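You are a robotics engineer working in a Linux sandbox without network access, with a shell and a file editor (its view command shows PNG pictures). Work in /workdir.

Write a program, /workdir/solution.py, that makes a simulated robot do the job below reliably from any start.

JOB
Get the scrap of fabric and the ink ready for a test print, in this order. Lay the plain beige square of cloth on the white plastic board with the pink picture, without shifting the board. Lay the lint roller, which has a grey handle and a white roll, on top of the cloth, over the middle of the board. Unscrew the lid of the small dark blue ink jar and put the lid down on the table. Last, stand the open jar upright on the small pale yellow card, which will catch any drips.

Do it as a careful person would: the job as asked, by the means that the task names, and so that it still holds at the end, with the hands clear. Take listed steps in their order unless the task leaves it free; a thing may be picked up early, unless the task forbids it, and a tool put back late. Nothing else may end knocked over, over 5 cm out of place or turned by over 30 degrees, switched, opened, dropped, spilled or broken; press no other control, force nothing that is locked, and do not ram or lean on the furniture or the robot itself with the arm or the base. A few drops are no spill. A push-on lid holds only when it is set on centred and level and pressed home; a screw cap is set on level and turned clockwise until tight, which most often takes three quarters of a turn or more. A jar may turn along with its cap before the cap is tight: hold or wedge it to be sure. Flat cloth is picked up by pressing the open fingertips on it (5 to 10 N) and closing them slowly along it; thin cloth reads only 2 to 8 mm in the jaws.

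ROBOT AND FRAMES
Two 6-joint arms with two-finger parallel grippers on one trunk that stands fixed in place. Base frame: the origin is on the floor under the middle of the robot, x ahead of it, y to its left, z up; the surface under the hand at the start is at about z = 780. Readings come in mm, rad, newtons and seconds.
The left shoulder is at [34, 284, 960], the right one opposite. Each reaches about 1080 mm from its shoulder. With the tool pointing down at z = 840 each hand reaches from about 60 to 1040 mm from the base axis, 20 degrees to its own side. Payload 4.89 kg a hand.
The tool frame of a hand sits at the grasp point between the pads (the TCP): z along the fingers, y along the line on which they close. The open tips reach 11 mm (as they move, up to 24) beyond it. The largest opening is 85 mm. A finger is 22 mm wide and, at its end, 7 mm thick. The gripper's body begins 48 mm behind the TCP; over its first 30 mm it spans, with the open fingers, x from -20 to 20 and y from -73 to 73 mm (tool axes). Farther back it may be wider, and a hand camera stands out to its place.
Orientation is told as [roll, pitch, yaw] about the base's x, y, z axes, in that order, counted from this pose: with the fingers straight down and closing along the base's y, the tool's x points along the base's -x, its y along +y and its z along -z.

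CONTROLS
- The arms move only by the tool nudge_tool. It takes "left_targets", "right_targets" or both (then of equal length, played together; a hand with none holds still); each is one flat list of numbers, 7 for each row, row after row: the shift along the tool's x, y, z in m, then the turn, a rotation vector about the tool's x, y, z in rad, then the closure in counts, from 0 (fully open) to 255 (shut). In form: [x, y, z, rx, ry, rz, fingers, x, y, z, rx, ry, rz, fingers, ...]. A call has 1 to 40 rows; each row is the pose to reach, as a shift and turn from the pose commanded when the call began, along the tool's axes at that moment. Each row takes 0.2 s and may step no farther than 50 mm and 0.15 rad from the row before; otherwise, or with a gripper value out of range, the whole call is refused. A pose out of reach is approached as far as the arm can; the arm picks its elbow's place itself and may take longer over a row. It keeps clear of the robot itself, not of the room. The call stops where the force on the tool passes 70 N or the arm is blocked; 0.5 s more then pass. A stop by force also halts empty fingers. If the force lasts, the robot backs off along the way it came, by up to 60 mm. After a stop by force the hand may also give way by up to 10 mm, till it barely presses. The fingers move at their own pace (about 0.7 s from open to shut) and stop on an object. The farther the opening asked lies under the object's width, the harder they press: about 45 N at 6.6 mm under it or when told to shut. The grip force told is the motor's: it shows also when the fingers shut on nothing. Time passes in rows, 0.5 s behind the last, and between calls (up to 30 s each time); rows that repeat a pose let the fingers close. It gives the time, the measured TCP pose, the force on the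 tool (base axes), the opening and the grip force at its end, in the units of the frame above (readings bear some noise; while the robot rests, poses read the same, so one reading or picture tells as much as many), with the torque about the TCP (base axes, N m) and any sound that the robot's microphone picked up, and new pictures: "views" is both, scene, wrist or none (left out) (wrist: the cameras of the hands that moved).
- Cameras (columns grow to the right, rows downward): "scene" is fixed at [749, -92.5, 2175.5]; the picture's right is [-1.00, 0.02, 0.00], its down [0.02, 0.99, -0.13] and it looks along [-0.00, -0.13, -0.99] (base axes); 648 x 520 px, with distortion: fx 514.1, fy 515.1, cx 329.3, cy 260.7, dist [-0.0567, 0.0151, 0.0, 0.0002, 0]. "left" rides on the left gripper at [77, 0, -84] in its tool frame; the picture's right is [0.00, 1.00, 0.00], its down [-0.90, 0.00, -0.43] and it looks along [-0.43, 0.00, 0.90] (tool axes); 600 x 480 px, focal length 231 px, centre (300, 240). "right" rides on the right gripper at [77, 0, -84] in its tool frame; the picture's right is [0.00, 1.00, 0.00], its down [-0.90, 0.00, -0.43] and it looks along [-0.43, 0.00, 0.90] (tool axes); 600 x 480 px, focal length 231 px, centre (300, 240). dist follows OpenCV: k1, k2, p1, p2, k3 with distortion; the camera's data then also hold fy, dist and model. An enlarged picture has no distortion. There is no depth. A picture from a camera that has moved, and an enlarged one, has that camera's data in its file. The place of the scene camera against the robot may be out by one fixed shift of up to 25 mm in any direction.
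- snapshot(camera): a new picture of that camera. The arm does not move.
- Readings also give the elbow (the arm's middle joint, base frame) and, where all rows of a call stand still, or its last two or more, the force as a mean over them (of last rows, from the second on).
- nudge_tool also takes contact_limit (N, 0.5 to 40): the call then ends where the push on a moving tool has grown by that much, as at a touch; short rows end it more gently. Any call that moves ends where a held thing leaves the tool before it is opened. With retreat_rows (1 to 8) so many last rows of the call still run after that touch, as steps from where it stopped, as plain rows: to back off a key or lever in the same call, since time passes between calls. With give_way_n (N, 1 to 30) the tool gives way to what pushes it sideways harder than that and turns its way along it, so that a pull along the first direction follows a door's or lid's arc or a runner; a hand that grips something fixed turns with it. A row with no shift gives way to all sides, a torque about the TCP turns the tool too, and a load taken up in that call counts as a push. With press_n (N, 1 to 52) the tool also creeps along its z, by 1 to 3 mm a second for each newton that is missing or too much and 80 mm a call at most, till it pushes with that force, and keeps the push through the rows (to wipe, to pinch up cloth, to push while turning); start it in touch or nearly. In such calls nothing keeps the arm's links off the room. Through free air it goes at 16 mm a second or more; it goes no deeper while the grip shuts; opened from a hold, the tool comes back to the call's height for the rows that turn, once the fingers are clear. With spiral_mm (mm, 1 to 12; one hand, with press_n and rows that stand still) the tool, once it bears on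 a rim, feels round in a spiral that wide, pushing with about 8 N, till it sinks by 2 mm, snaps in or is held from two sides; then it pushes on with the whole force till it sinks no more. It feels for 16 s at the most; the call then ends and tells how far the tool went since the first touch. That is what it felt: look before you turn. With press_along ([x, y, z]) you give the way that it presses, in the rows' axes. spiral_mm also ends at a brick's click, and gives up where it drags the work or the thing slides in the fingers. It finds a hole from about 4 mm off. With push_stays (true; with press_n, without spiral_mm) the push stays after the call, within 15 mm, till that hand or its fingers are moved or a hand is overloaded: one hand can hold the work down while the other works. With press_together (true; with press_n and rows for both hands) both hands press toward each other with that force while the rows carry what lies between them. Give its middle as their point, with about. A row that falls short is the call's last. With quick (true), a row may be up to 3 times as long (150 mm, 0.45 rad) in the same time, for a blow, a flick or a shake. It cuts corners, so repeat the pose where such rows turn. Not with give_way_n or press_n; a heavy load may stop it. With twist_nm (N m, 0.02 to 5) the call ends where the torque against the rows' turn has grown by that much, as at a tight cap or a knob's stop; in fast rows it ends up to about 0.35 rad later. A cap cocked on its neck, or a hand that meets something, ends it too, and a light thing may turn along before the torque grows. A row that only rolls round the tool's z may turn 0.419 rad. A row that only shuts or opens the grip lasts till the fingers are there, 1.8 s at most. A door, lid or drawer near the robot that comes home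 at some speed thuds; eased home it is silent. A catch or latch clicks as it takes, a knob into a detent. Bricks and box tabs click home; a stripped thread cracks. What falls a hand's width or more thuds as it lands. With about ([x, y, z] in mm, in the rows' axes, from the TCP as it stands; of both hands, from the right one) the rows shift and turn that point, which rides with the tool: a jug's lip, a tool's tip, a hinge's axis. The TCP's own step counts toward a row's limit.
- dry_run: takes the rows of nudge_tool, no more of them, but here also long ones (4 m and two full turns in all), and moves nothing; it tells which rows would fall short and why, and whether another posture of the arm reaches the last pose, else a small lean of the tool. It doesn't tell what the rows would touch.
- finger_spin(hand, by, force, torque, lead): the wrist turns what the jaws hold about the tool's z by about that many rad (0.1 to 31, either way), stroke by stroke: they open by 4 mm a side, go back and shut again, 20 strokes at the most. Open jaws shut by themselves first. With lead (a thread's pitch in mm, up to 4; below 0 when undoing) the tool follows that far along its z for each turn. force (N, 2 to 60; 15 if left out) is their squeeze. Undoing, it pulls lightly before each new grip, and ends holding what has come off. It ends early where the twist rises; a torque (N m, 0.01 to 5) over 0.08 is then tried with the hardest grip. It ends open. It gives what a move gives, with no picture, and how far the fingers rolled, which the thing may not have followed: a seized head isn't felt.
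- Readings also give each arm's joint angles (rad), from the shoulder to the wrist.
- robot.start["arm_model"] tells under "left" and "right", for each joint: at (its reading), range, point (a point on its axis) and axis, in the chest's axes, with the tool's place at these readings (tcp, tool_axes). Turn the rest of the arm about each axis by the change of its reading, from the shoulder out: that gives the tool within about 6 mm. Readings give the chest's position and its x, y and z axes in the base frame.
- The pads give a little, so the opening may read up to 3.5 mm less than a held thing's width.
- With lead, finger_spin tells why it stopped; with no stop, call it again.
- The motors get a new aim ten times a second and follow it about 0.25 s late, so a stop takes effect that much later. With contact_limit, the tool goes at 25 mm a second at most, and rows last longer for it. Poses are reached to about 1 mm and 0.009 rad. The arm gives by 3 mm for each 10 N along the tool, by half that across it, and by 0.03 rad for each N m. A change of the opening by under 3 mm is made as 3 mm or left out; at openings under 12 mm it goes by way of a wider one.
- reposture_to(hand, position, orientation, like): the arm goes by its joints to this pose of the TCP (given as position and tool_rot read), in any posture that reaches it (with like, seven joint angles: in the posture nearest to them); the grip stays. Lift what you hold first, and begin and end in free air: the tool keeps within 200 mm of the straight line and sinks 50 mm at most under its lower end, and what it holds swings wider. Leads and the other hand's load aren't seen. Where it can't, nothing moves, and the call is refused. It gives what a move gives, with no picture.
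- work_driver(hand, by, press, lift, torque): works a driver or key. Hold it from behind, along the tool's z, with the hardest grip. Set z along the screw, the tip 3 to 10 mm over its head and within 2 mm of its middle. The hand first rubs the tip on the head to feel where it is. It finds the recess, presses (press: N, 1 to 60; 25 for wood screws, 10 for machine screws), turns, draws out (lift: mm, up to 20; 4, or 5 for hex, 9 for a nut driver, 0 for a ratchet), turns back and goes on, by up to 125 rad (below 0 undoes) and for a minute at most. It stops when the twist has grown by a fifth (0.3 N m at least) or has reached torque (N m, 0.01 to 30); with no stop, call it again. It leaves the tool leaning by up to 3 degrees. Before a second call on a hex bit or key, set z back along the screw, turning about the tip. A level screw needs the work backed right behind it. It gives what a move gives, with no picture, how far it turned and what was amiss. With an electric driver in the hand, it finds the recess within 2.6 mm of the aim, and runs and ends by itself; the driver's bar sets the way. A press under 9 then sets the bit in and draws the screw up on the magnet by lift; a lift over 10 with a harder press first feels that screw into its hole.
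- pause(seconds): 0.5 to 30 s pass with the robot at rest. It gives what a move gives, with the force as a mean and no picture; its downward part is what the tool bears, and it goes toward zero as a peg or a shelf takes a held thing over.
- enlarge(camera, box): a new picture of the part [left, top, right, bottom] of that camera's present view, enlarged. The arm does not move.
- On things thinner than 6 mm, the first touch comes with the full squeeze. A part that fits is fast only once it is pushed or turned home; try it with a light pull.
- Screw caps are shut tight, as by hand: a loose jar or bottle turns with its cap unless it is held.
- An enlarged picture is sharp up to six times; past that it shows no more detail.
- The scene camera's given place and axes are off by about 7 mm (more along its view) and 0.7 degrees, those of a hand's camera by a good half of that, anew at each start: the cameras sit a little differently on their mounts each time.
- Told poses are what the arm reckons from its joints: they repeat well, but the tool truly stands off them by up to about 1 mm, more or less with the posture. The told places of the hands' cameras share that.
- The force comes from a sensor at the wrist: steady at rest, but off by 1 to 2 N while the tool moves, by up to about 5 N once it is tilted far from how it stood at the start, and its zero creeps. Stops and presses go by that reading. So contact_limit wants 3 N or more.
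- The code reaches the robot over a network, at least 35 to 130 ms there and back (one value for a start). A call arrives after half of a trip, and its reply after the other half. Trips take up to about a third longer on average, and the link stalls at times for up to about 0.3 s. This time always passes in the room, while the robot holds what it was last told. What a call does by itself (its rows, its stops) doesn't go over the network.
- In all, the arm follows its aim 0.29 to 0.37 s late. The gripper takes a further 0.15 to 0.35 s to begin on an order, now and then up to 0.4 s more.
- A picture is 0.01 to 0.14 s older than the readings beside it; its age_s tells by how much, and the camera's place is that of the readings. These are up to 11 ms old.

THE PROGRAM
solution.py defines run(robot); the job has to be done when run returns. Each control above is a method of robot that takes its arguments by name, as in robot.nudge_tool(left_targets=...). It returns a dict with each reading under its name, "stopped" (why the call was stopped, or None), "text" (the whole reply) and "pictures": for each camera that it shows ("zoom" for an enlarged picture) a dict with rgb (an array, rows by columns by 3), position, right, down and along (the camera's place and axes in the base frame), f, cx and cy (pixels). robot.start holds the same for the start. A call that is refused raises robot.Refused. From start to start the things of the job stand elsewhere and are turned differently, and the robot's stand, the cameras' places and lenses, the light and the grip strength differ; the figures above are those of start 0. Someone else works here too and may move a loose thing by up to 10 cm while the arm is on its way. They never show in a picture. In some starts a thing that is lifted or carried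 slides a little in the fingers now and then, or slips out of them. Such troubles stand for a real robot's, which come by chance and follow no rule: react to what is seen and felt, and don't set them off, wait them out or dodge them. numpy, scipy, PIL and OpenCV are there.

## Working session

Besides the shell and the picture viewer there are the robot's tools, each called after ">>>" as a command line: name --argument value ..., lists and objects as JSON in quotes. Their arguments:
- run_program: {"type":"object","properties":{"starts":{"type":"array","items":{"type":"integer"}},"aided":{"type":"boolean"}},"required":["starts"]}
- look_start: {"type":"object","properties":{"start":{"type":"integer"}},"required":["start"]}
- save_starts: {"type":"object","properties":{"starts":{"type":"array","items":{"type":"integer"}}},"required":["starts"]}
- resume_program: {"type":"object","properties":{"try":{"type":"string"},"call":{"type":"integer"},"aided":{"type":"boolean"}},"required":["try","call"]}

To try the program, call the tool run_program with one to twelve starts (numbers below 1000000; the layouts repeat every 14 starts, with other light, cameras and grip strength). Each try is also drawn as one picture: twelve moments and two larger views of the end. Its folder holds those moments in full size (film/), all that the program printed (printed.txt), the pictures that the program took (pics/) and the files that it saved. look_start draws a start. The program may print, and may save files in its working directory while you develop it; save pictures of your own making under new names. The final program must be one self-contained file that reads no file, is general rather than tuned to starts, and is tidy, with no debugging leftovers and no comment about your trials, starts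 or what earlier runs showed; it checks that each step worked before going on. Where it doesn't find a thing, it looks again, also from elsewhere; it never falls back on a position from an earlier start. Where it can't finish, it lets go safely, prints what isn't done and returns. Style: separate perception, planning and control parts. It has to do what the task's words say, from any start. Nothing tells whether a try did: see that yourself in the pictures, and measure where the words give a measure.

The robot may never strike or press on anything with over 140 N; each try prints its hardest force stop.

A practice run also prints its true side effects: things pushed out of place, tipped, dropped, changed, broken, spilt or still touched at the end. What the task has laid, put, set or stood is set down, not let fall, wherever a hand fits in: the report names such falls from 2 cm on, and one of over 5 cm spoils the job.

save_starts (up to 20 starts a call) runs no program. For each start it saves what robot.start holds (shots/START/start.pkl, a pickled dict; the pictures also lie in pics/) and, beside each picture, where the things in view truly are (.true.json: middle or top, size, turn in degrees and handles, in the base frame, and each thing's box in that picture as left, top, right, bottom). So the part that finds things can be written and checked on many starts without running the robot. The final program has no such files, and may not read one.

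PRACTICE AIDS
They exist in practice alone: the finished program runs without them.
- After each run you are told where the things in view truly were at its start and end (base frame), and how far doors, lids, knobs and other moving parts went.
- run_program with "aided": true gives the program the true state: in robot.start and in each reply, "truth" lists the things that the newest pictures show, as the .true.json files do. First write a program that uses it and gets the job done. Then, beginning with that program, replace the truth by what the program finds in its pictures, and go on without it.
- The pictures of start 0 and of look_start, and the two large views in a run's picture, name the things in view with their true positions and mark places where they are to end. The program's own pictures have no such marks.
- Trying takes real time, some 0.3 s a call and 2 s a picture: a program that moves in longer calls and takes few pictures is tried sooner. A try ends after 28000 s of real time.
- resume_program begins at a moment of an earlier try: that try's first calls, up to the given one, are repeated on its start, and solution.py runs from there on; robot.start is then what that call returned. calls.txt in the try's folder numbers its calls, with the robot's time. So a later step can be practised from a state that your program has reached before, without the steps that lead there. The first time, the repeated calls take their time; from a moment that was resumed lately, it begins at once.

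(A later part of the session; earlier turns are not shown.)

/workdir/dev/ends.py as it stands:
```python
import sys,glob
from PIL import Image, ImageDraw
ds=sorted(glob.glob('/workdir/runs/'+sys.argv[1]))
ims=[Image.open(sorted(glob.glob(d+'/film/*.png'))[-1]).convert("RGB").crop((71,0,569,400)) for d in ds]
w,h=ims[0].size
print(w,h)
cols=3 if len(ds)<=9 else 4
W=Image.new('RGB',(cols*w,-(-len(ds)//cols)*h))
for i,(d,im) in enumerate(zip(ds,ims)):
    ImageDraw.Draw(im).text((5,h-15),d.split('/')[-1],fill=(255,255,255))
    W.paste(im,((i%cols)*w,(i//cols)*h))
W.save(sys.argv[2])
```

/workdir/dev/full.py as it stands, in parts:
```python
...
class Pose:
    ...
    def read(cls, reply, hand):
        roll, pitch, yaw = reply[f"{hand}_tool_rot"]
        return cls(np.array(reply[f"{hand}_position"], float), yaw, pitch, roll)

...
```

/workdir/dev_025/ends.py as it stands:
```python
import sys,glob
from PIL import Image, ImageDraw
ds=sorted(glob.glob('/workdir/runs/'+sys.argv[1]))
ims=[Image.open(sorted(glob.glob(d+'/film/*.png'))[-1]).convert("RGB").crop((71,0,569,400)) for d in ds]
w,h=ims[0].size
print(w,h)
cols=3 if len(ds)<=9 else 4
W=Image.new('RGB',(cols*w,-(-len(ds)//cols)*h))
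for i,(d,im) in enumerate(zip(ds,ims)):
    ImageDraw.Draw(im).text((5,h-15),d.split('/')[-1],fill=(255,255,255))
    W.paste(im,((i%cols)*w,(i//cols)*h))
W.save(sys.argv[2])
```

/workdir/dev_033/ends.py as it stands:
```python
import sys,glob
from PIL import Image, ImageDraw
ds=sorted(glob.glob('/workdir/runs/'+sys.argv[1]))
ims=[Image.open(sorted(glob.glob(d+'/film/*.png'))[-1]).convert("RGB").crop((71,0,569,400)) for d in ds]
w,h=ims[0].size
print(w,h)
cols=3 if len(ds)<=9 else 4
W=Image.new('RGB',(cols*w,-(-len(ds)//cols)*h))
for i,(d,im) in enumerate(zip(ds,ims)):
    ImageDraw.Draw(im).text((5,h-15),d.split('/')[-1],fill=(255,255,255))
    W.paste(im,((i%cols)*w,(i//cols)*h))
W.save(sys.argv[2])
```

View /tmp/e33.png

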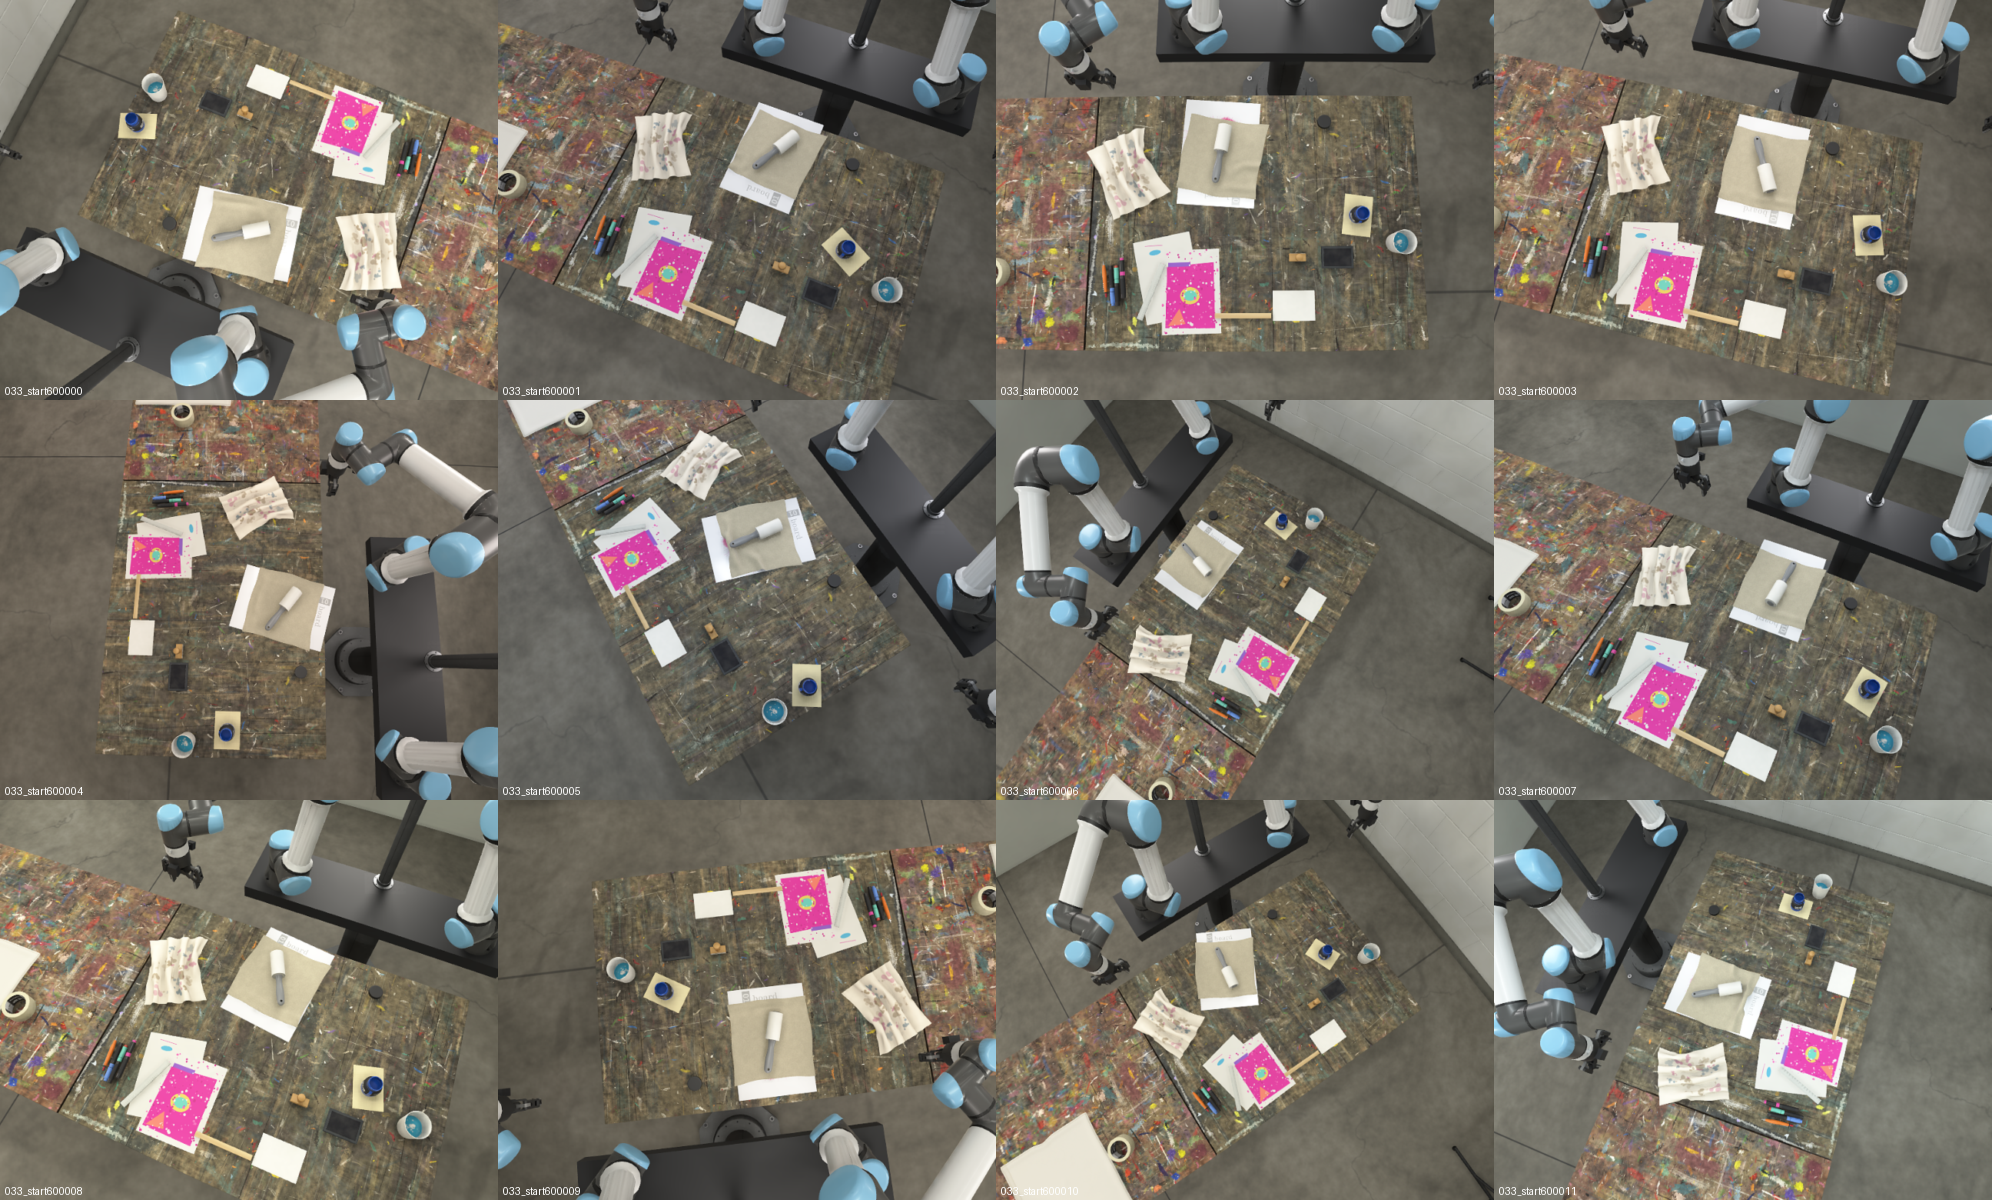

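View /tmp/e20.png

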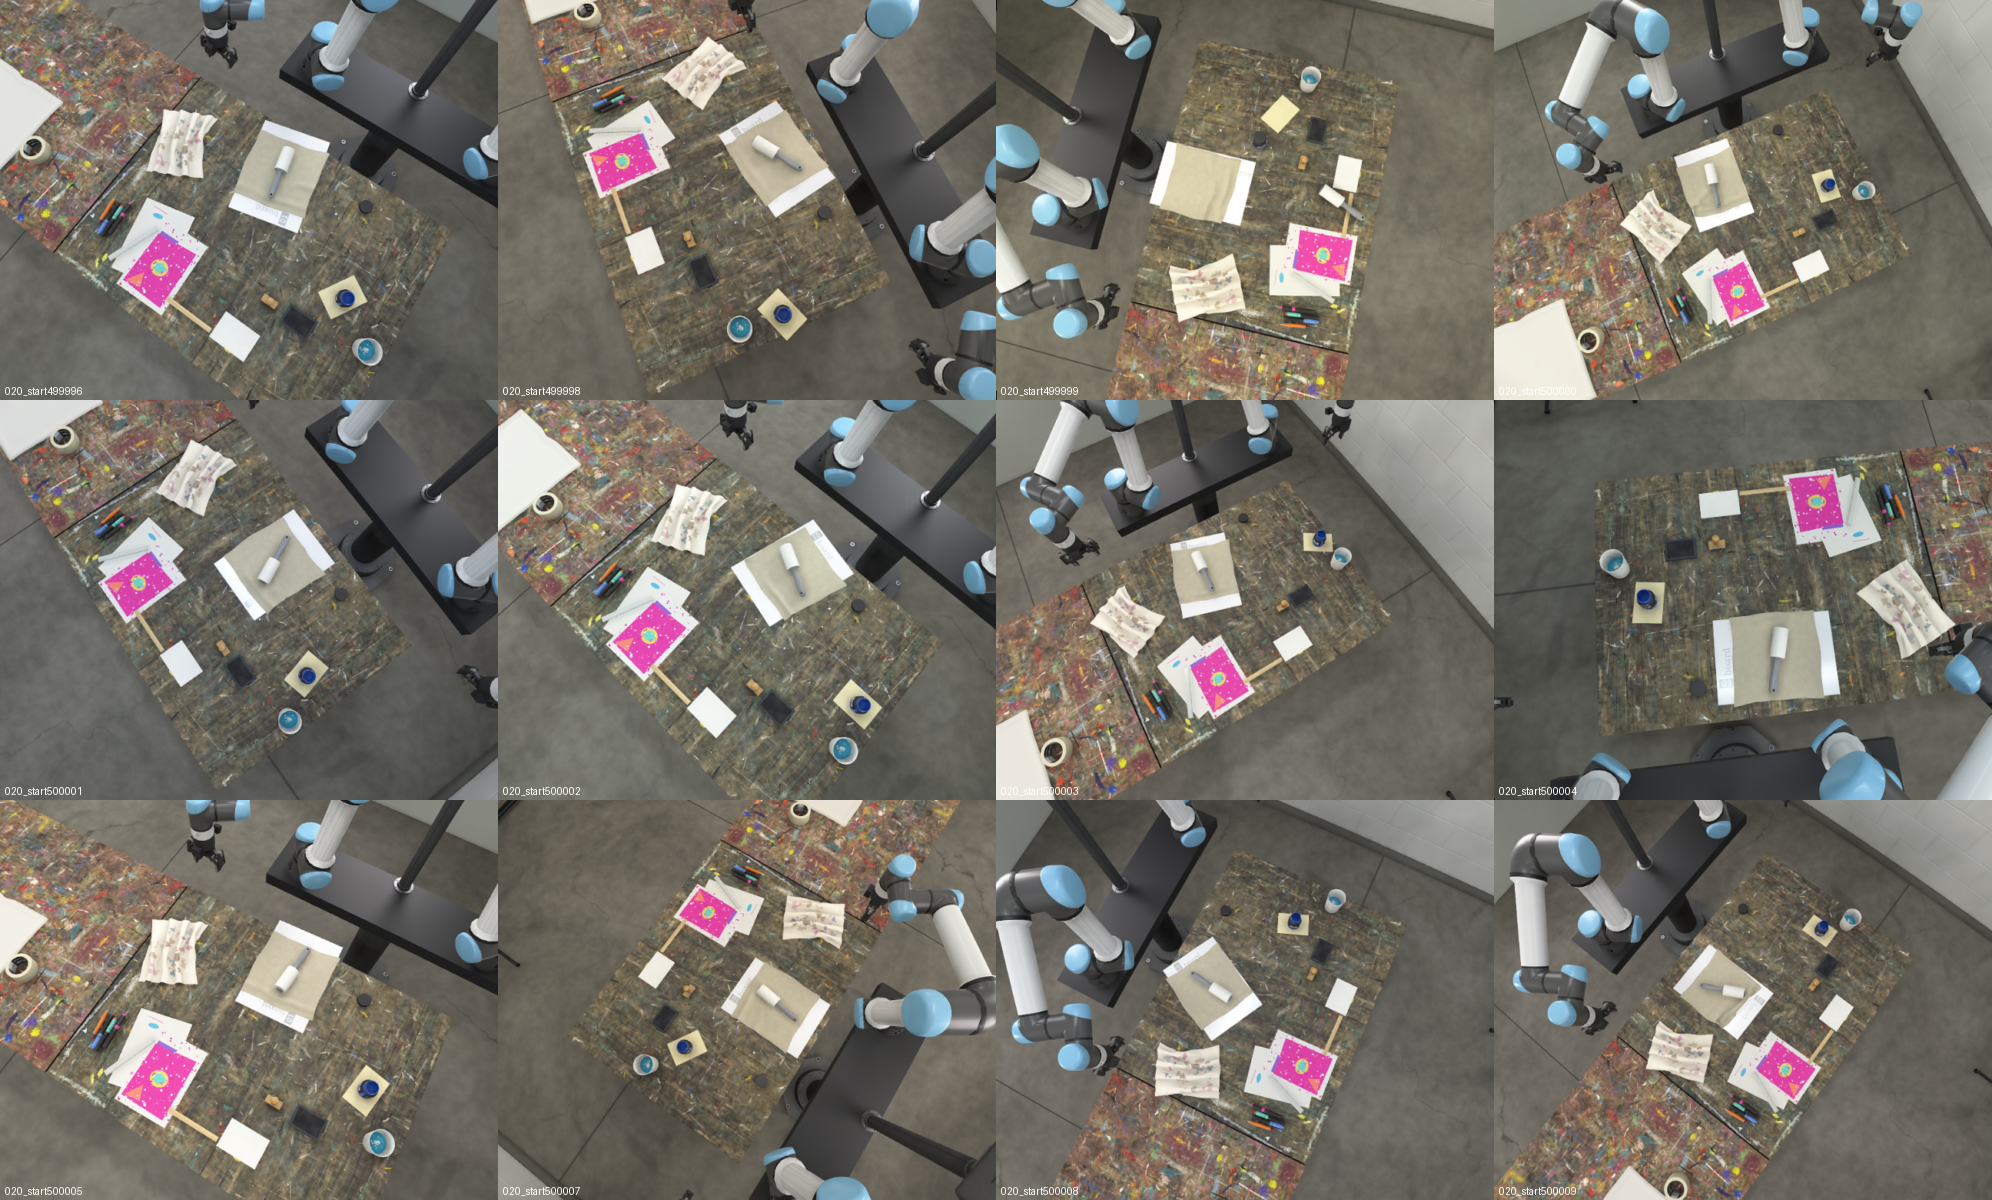

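>>> run_program --starts '[600012,600013,712346,712347,712348,712349,712350,712351,712352,712353,712354,712355]'

```text
start 600012: the program ran to its end; ended at 333 s after 141 calls; force stops 0; side effects: none; picture: runs/034_start600012/film.png
truly, at the start (base frame, mm): calico square middle [551.0, 159.0, 781.0], its own corners [[396.0, 318.0, 781.0], [394.0, 15.0, 781.0], [697.0, 6.0, 781.0], [699.0, 309.0, 781.0]], 100% lying open; plastic board middle [565.0, -284.0, 781.0], turned -77.0 degrees; lint roller middle [997.0, -229.0, 806.0], turned -167.0 degrees; ink jar middle [794.0, 4.0, 819.0], turned -90.0 degrees; side table top [854.0, -211.0, 780.0], turned -90.0 degrees; swatch card middle [835.0, 167.0, 781.0], turned 149.0 degrees; ink jar lid middle [794.0, 4.0, 854.0], turned -90.0 degrees
truly, at the end (base frame, mm): calico square middle [570.0, -281.0, 782.0], its own corners [[380.0, -166.0, 782.0], [454.0, -459.0, 782.0], [748.0, -390.0, 782.0], [675.0, -101.0, 781.0]], 100% lying open; plastic board middle [565.0, -284.0, 781.0], turned -77.0 degrees; lint roller middle [574.0, -285.0, 808.0], turned -166.0 degrees; ink jar middle [837.0, 171.0, 820.0], turned -107.0 degrees; side table top [854.0, -211.0, 780.0], turned -90.0 degrees; swatch card middle [835.0, 167.0, 781.0], turned 149.0 degrees; stained rag middle [686.0, -697.0, 788.0], its own corners [[508.0, -638.0, 781.0], [603.0, -858.0, 781.0], [863.0, -740.0, 781.0], [757.0, -529.0, 782.0]], 71% lying open
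Setback (lay the roller on the cloth): the hand met something on its way in
The job is done.

start 600013: the program ran to its end; ended at 311 s after 131 calls; force stops 0; side effects: none; picture: runs/034_start600013/film.png
truly, at the start (base frame, mm): calico square middle [501.0, 159.0, 781.0], its own corners [[346.0, 318.0, 781.0], [344.0, 15.0, 781.0], [647.0, 7.0, 781.0], [649.0, 309.0, 781.0]], 100% lying open; plastic board middle [569.0, -303.0, 781.0], turned 8.0 degrees; lint roller middle [814.0, -227.0, 806.0], turned 106.0 degrees; ink jar middle [717.0, -31.0, 819.0], turned -90.0 degrees; side table top [804.0, -211.0, 780.0], turned -90.0 degrees; swatch card middle [816.0, 129.0, 781.0], turned -81.0 degrees; ink jar lid middle [717.0, -31.0, 854.0], turned -90.0 degrees; mixing cup middle [873.0, 280.0, 828.0], turned -90.0 degrees
truly, at the end (base frame, mm): calico square middle [570.0, -303.0, 783.0], its own corners [[393.0, -172.0, 782.0], [441.0, -470.0, 782.0], [732.0, -429.0, 782.0], [692.0, -134.0, 782.0]], 100% lying open; plastic board middle [569.0, -303.0, 781.0], turned 8.0 degrees; lint roller middle [572.0, -307.0, 808.0], turned 106.0 degrees; ink jar middle [815.0, 128.0, 820.0], turned -102.0 degrees; side table top [804.0, -211.0, 780.0], turned -90.0 degrees; swatch card middle [816.0, 129.0, 781.0], turned -81.0 degrees; stained rag middle [636.0, -697.0, 788.0], its own corners [[458.0, -638.0, 781.0], [553.0, -858.0, 781.0], [813.0, -740.0, 781.0], [707.0, -529.0, 782.0]], 71% lying open
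The job is done.

start 712346: the program ran to its end; ended at 309 s after 131 calls; force stops 0; side effects: none; picture: runs/034_start712346/film.png
truly, at the start (base frame, mm): calico square middle [501.0, 209.0, 781.0], its own corners [[346.0, 368.0, 781.0], [344.0, 65.0, 781.0], [647.0, 57.0, 781.0], [649.0, 359.0, 781.0]], 100% lying open; plastic board middle [556.0, -256.0, 781.0], turned 62.0 degrees; lint roller middle [1028.0, -162.0, 806.0], turned -7.0 degrees; ink jar middle [744.0, 55.0, 819.0], turned -90.0 degrees; side table top [804.0, -161.0, 780.0], turned -90.0 degrees; swatch card middle [767.0, 198.0, 781.0], turned 21.0 degrees; ink jar lid middle [744.0, 55.0, 854.0], turned -90.0 degrees
truly, at the end (base frame, mm): calico square middle [550.0, -266.0, 782.0], its own corners [[485.0, -55.0, 782.0], [345.0, -323.0, 781.0], [609.0, -462.0, 782.0], [747.0, -201.0, 782.0]], 100% lying open; plastic board middle [556.0, -256.0, 781.0], turned 62.0 degrees; lint roller middle [548.0, -264.0, 808.0], turned -7.0 degrees; ink jar middle [767.0, 199.0, 820.0], turned -104.0 degrees; side table top [804.0, -161.0, 780.0], turned -90.0 degrees; swatch card middle [767.0, 198.0, 781.0], turned 21.0 degrees; stained rag middle [636.0, -647.0, 788.0], its own corners [[458.0, -588.0, 781.0], [553.0, -808.0, 781.0], [813.0, -690.0, 781.0], [707.0, -479.0, 782.0]], 71% lying open
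The job is done.

start 712347: the program ran to its end; ended at 312 s after 133 calls; force stops 0; side effects: none; picture: runs/034_start712347/film.png
truly, at the start (base frame, mm): calico square middle [551.0, 209.0, 781.0], its own corners [[396.0, 368.0, 781.0], [394.0, 65.0, 781.0], [697.0, 56.0, 781.0], [699.0, 359.0, 781.0]], 100% lying open; plastic board middle [663.0, -283.0, 781.0], turned -90.0 degrees; lint roller middle [722.0, -64.0, 806.0], turned 27.0 degrees; ink jar middle [794.0, 61.0, 819.0], turned -90.0 degrees; side table top [854.0, -161.0, 780.0], turned -90.0 degrees; swatch card middle [862.0, 262.0, 781.0], turned 0.0 degrees; ink jar lid middle [794.0, 61.0, 854.0], turned -90.0 degrees
truly, at the end (base frame, mm): calico square middle [661.0, -287.0, 783.0], its own corners [[508.0, -130.0, 782.0], [509.0, -432.0, 782.0], [807.0, -432.0, 782.0], [806.0, -141.0, 782.0]], 100% lying open; plastic board middle [663.0, -283.0, 781.0], turned -90.0 degrees; lint roller middle [649.0, -295.0, 808.0], turned 28.0 degrees; ink jar middle [867.0, 262.0, 820.0], turned -100.0 degrees; side table top [854.0, -161.0, 780.0], turned -90.0 degrees; swatch card middle [862.0, 262.0, 781.0], turned 0.0 degrees; stained rag middle [686.0, -647.0, 788.0], its own corners [[508.0, -588.0, 781.0], [603.0, -808.0, 781.0], [863.0, -690.0, 781.0], [757.0, -479.0, 782.0]], 71% lying open
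The job is done.

start 712348: the program ran to its end; ended at 358 s after 152 calls; force stops 0; side effects: none; picture: runs/034_start712348/film.png
truly, at the start (base frame, mm): calico square middle [551.0, 159.0, 781.0], its own corners [[396.0, 318.0, 781.0], [394.0, 15.0, 781.0], [697.0, 6.0, 781.0], [699.0, 309.0, 781.0]], 100% lying open; plastic board middle [565.0, -284.0, 781.0], turned -77.0 degrees; lint roller middle [997.0, -229.0, 806.0], turned -167.0 degrees; ink jar middle [794.0, 4.0, 819.0], turned -90.0 degrees; side table top [854.0, -211.0, 780.0], turned -90.0 degrees; swatch card middle [835.0, 167.0, 781.0], turned 149.0 degrees; ink jar lid middle [794.0, 4.0, 854.0], turned -90.0 degrees; stained rag middle [686.0, -697.0, 788.0], its own corners [[508.0, -638.0, 781.0], [603.0, -858.0, 781.0], [863.0, -740.0, 781.0], [757.0, -529.0, 782.0]], 71% lying open
truly, at the end (base frame, mm): calico square middle [566.0, -291.0, 783.0], its own corners [[378.0, -177.0, 782.0], [455.0, -470.0, 782.0], [720.0, -404.0, 791.0], [673.0, -113.0, 782.0]], 100% lying open; plastic board middle [565.0, -284.0, 781.0], turned -77.0 degrees; lint roller middle [573.0, -287.0, 808.0], turned -165.0 degrees; ink jar middle [836.0, 167.0, 820.0], turned -102.0 degrees; side table top [854.0, -211.0, 780.0], turned -90.0 degrees; swatch card middle [835.0, 167.0, 781.0], turned 149.0 degrees; stained rag middle [686.0, -697.0, 788.0], its own corners [[508.0, -638.0, 781.0], [603.0, -858.0, 781.0], [863.0, -740.0, 781.0], [757.0, -529.0, 782.0]], 71% lying open
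Setback (lay the roller on the cloth): stopped in row 12 (right hand): the held thing left the tool; the commanded pose is now the measured one
Setback (lay the roller on the cloth): stopped in row 12 (right hand): the held thing left the tool; the commanded pose is now the measured one
The job is done.

start 712349: the program ran to its end; ended at 299 s after 131 calls; force stops 0; side effects: none; picture: runs/034_start712349/film.png
truly, at the start (base frame, mm): calico square middle [501.0, 159.0, 781.0], its own corners [[346.0, 318.0, 781.0], [344.0, 15.0, 781.0], [647.0, 7.0, 781.0], [649.0, 309.0, 781.0]], 100% lying open; plastic board middle [569.0, -303.0, 781.0], turned 8.0 degrees; lint roller middle [814.0, -227.0, 806.0], turned 106.0 degrees; ink jar middle [717.0, -31.0, 819.0], turned -90.0 degrees; side table top [804.0, -211.0, 780.0], turned -90.0 degrees; swatch card middle [816.0, 129.0, 781.0], turned -81.0 degrees; ink jar lid middle [717.0, -31.0, 854.0], turned -90.0 degrees
truly, at the end (base frame, mm): calico square middle [569.0, -311.0, 783.0], its own corners [[393.0, -179.0, 782.0], [440.0, -478.0, 782.0], [734.0, -435.0, 782.0], [689.0, -141.0, 782.0]], 100% lying open; plastic board middle [569.0, -303.0, 781.0], turned 8.0 degrees; lint roller middle [570.0, -314.0, 808.0], turned 103.0 degrees; ink jar middle [818.0, 127.0, 820.0], turned -101.0 degrees; side table top [804.0, -211.0, 780.0], turned -90.0 degrees; swatch card middle [816.0, 129.0, 781.0], turned -81.0 degrees; stained rag middle [636.0, -697.0, 788.0], its own corners [[458.0, -638.0, 781.0], [553.0, -858.0, 781.0], [813.0, -740.0, 781.0], [707.0, -529.0, 782.0]], 71% lying open
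The job is done.

start 712350: the program ran to its end; ended at 312 s after 130 calls; force stops 0; side effects: none; picture: runs/034_start712350/film.png
truly, at the start (base frame, mm): calico square middle [451.0, 159.0, 781.0], its own corners [[296.0, 318.0, 781.0], [294.0, 15.0, 781.0], [597.0, 7.0, 781.0], [599.0, 309.0, 781.0]], 100% lying open; plastic board middle [464.0, -223.0, 781.0], turned -170.0 degrees; lint roller middle [929.0, -205.0, 806.0], turned -58.0 degrees; ink jar middle [694.0, 0.0, 819.0], turned -90.0 degrees; side table top [754.0, -211.0, 780.0], turned -90.0 degrees; swatch card middle [695.0, 333.0, 781.0], turned 110.0 degrees; ink jar lid middle [694.0, 0.0, 854.0], turned -90.0 degrees; mixing cup middle [850.0, 311.0, 828.0], turned -90.0 degrees
truly, at the end (base frame, mm): calico square middle [473.0, -237.0, 783.0], its own corners [[289.0, -115.0, 782.0], [351.0, -410.0, 782.0], [641.0, -351.0, 782.0], [583.0, -59.0, 782.0]], 100% lying open; plastic board middle [464.0, -223.0, 781.0], turned -170.0 degrees; lint roller middle [465.0, -223.0, 808.0], turned -57.0 degrees; ink jar middle [699.0, 335.0, 820.0], turned -98.0 degrees; side table top [754.0, -211.0, 780.0], turned -90.0 degrees; swatch card middle [695.0, 333.0, 781.0], turned 110.0 degrees; stained rag middle [586.0, -697.0, 788.0], its own corners [[408.0, -638.0, 781.0], [503.0, -858.0, 781.0], [763.0, -740.0, 781.0], [657.0, -529.0, 782.0]], 71% lying open
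The job is done.

start 712351: the program ran to its end; ended at 337 s after 133 calls; force stops 0; side effects: none; picture: runs/034_start712351/film.png
truly, at the start (base frame, mm): calico square middle [551.0, 259.0, 781.0], its own corners [[395.0, 418.0, 781.0], [394.0, 115.0, 781.0], [697.0, 107.0, 781.0], [699.0, 409.0, 781.0]], 100% lying open; plastic board middle [560.0, -162.0, 781.0], turned -91.0 degrees; lint roller middle [1072.0, -136.0, 806.0], turned 153.0 degrees; ink jar middle [760.0, 69.0, 819.0], turned -90.0 degrees; side table top [854.0, -111.0, 780.0], turned -90.0 degrees; swatch card middle [823.0, 220.0, 781.0], turned -119.0 degrees; ink jar lid middle [760.0, 69.0, 854.0], turned -90.0 degrees
truly, at the end (base frame, mm): calico square middle [559.0, -164.0, 783.0], its own corners [[412.0, -1.0, 782.0], [401.0, -303.0, 782.0], [702.0, -315.0, 782.0], [702.0, -18.0, 782.0]], 100% lying open; plastic board middle [560.0, -162.0, 781.0], turned -91.0 degrees; lint roller middle [564.0, -168.0, 808.0], turned 153.0 degrees; ink jar middle [825.0, 222.0, 820.0], turned -85.0 degrees; side table top [854.0, -111.0, 780.0], turned -90.0 degrees; swatch card middle [823.0, 220.0, 781.0], turned -119.0 degrees; stained rag middle [686.0, -597.0, 788.0], its own corners [[509.0, -538.0, 781.0], [604.0, -758.0, 781.0], [863.0, -640.0, 781.0], [757.0, -429.0, 782.0]], 71% lying open
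The job is done.

start 712352: the program ran to its end; ended at 330 s after 146 calls; force stops 0; side effects: none; picture: runs/034_start712352/film.png
truly, at the start (base frame, mm): calico square middle [501.0, 209.0, 781.0], its own corners [[345.0, 368.0, 781.0], [344.0, 65.0, 781.0], [647.0, 57.0, 781.0], [649.0, 359.0, 781.0]], 100% lying open; plastic board middle [559.0, -300.0, 781.0], turned -94.0 degrees; lint roller middle [949.0, -235.0, 806.0], turned 169.0 degrees; ink jar middle [744.0, 34.0, 819.0], turned -90.0 degrees; side table top [804.0, -161.0, 780.0], turned -90.0 degrees; swatch card middle [798.0, 212.0, 781.0], turned -7.0 degrees; ink jar lid middle [744.0, 34.0, 854.0], turned -90.0 degrees; mixing cup middle [900.0, 345.0, 828.0], turned -90.0 degrees
truly, at the end (base frame, mm): calico square middle [560.0, -295.0, 783.0], its own corners [[414.0, -130.0, 781.0], [397.0, -431.0, 782.0], [691.0, -453.0, 782.0], [714.0, -155.0, 781.0]], 100% lying open; plastic board middle [559.0, -300.0, 781.0], turned -94.0 degrees; lint roller middle [568.0, -293.0, 808.0], turned 169.0 degrees; ink jar middle [800.0, 209.0, 820.0], turned -105.0 degrees; side table top [804.0, -161.0, 780.0], turned -90.0 degrees; swatch card middle [798.0, 212.0, 781.0], turned -7.0 degrees; stained rag middle [636.0, -647.0, 788.0], its own corners [[459.0, -588.0, 781.0], [554.0, -808.0, 781.0], [813.0, -690.0, 781.0], [707.0, -479.0, 782.0]], 71% lying open
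Setback (stand the jar on the card): stopped in row 6 (left hand): the force on the tool changed by as much as was asked; the commanded pose now lies on the row's line, as far along as the tool got
The job is done.

start 712353: the program ran to its end; ended at 304 s after 131 calls; force stops 0; side effects: none; picture: runs/034_start712353/film.png
truly, at the start (base frame, mm): calico square middle [551.0, 209.0, 781.0], its own corners [[396.0, 368.0, 781.0], [394.0, 65.0, 781.0], [697.0, 56.0, 781.0], [699.0, 359.0, 781.0]], 100% lying open; plastic board middle [634.0, -143.0, 781.0], turned -90.0 degrees; lint roller middle [975.0, -207.0, 806.0], turned 26.0 degrees; ink jar middle [794.0, 67.0, 819.0], turned -90.0 degrees; side table top [854.0, -161.0, 780.0], turned -90.0 degrees; swatch card middle [792.0, 289.0, 781.0], turned -166.0 degrees; ink jar lid middle [794.0, 67.0, 854.0], turned -90.0 degrees; mixing cup middle [950.0, 378.0, 828.0], turned -90.0 degrees; ink pad middle [1000.0, 130.0, 786.0], turned -90.0 degrees
truly, at the end (base frame, mm): calico square middle [633.0, -143.0, 783.0], its own corners [[477.0, 13.0, 782.0], [480.0, -289.0, 782.0], [777.0, -290.0, 782.0], [771.0, 8.0, 782.0]], 100% lying open; plastic board middle [634.0, -143.0, 781.0], turned -90.0 degrees; lint roller middle [627.0, -147.0, 808.0], turned 27.0 degrees; ink jar middle [794.0, 285.0, 820.0], turned -102.0 degrees; side table top [854.0, -161.0, 780.0], turned -90.0 degrees; swatch card middle [792.0, 289.0, 781.0], turned -166.0 degrees; stained rag middle [686.0, -647.0, 788.0], its own corners [[508.0, -588.0, 781.0], [603.0, -808.0, 781.0], [863.0, -690.0, 781.0], [757.0, -479.0, 782.0]], 71% lying open
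The job is done.

start 712354: the program ran to its end; ended at 321 s after 137 calls; force stops 0; side effects: none; picture: runs/034_start712354/film.png
truly, at the start (base frame, mm): calico square middle [551.0, 159.0, 781.0], its own corners [[396.0, 318.0, 781.0], [394.0, 15.0, 781.0], [697.0, 6.0, 781.0], [699.0, 309.0, 781.0]], 100% lying open; plastic board middle [560.0, -225.0, 781.0], turned 75.0 degrees; lint roller middle [950.0, -216.0, 806.0], turned -128.0 degrees; ink jar middle [794.0, 24.0, 819.0], turned -90.0 degrees; side table top [854.0, -211.0, 780.0], turned -90.0 degrees; swatch card middle [787.0, 291.0, 781.0], turned -90.0 degrees; ink jar lid middle [794.0, 24.0, 854.0], turned -90.0 degrees
truly, at the end (base frame, mm): calico square middle [563.0, -212.0, 784.0], its own corners [[451.0, -23.0, 781.0], [395.0, -321.0, 782.0], [633.0, -390.0, 782.0], [739.0, -116.0, 782.0]], 96% lying open; plastic board middle [560.0, -225.0, 781.0], turned 75.0 degrees; lint roller middle [560.0, -214.0, 808.0], turned -140.0 degrees; ink jar middle [787.0, 289.0, 820.0], turned -116.0 degrees; side table top [854.0, -211.0, 780.0], turned -90.0 degrees; swatch card middle [787.0, 291.0, 781.0], turned -90.0 degrees; stained rag middle [686.0, -697.0, 788.0], its own corners [[508.0, -638.0, 781.0], [603.0, -858.0, 781.0], [863.0, -740.0, 781.0], [757.0, -529.0, 782.0]], 71% lying open
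Setback (lay the roller on the cloth): the roller is no longer where it was
The job is done.

start 712355: the program ran to its end; ended at 304 s after 130 calls; force stops 0; side effects: none; picture: runs/034_start712355/film.png
truly, at the start (base frame, mm): calico square middle [501.0, 159.0, 781.0], its own corners [[346.0, 318.0, 781.0], [344.0, 15.0, 781.0], [647.0, 7.0, 781.0], [649.0, 309.0, 781.0]], 100% lying open; plastic board middle [605.0, -266.0, 781.0], turned 73.0 degrees; lint roller middle [1031.0, -284.0, 806.0], turned 175.0 degrees; ink jar middle [744.0, 22.0, 819.0], turned -90.0 degrees; side table top [804.0, -211.0, 780.0], turned -90.0 degrees; swatch card middle [749.0, 320.0, 781.0], turned 57.0 degrees; ink jar lid middle [744.0, 22.0, 854.0], turned -90.0 degrees; mixing cup middle [900.0, 333.0, 828.0], turned -90.0 degrees
truly, at the end (base frame, mm): calico square middle [600.0, -268.0, 783.0], its own corners [[497.0, -73.0, 782.0], [411.0, -363.0, 782.0], [701.0, -450.0, 782.0], [780.0, -169.0, 782.0]], 100% lying open; plastic board middle [605.0, -266.0, 781.0], turned 73.0 degrees; lint roller middle [608.0, -266.0, 808.0], turned 174.0 degrees; ink jar middle [751.0, 324.0, 820.0], turned -104.0 degrees; side table top [804.0, -211.0, 780.0], turned -90.0 degrees; swatch card middle [749.0, 320.0, 781.0], turned 57.0 degrees; stained rag middle [636.0, -697.0, 788.0], its own corners [[458.0, -638.0, 781.0], [553.0, -858.0, 781.0], [813.0, -740.0, 781.0], [707.0, -529.0, 782.0]], 71% lying open
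The job is done.
```

```bash
cd /workdir/dev; cmp /workdir/solution.py full.py && echo same; python3 ends.py '034_*' /tmp/e34.png; ls -la /tmp/e34.png; python3 -c "import ast;ast.parse(open('/workdir/solution.py').read());print('ok')"; grep -nE "open\(|pickle|truth|imwrite|\.save" /workdir/solution.py
```

```text
same
498 400
-rw-r--r-- 1 agent agent 3339752 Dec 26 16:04 /tmp/e34.png
ok
448:def jar_is_open(picture, jar):
1233:    def jar_looks_open(self):
1235:        return self.lid_was_turned and jar_is_open(self.lookout.pictures[-1], jar)
1238:        return "lid" in self.set_down and bool(self.jar_looks_open() or self.lookout.locate("lid"))
1242:        lookout, is_open = self.lookout, self.jar_looks_open()
```

View /tmp/e34.png

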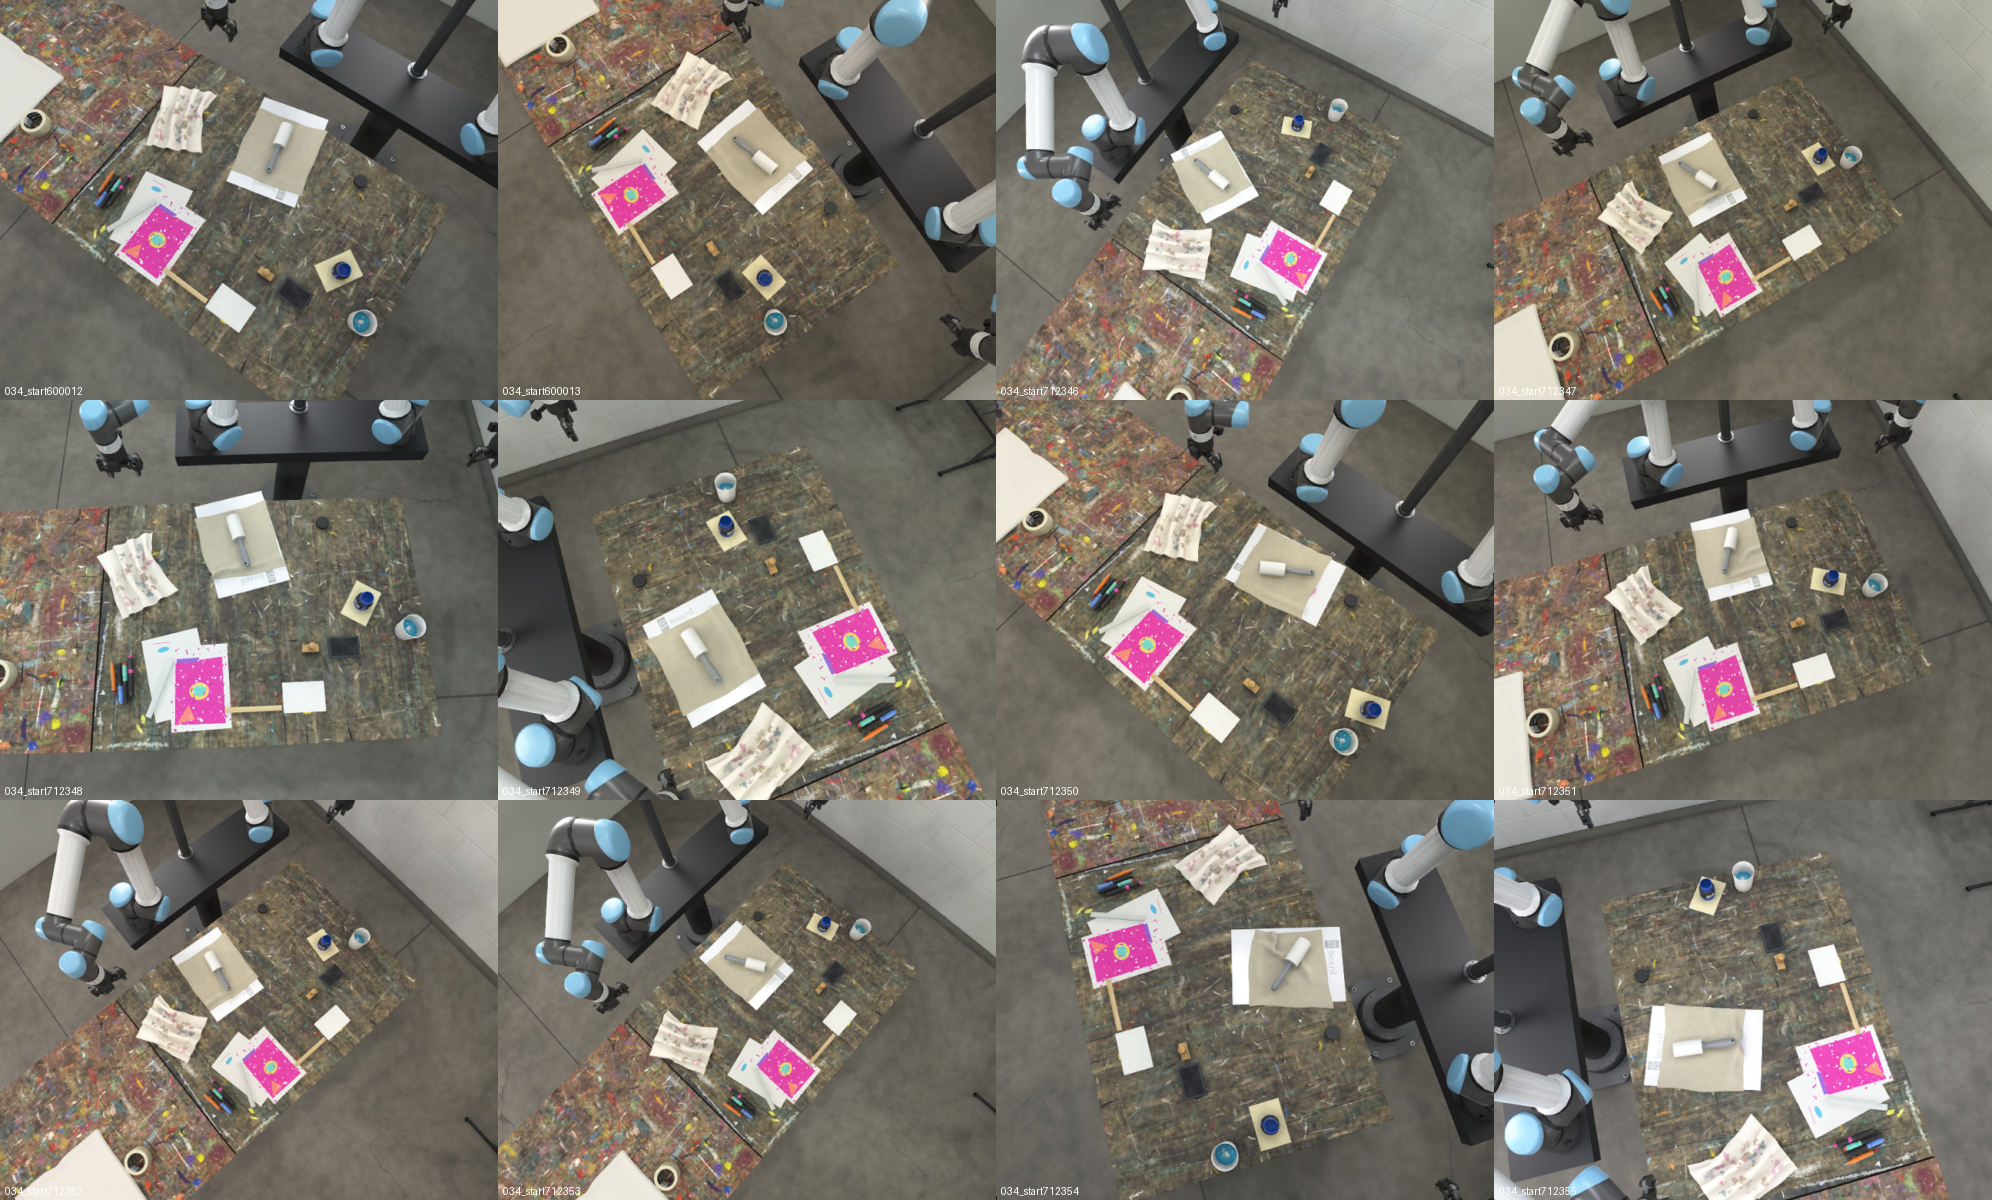

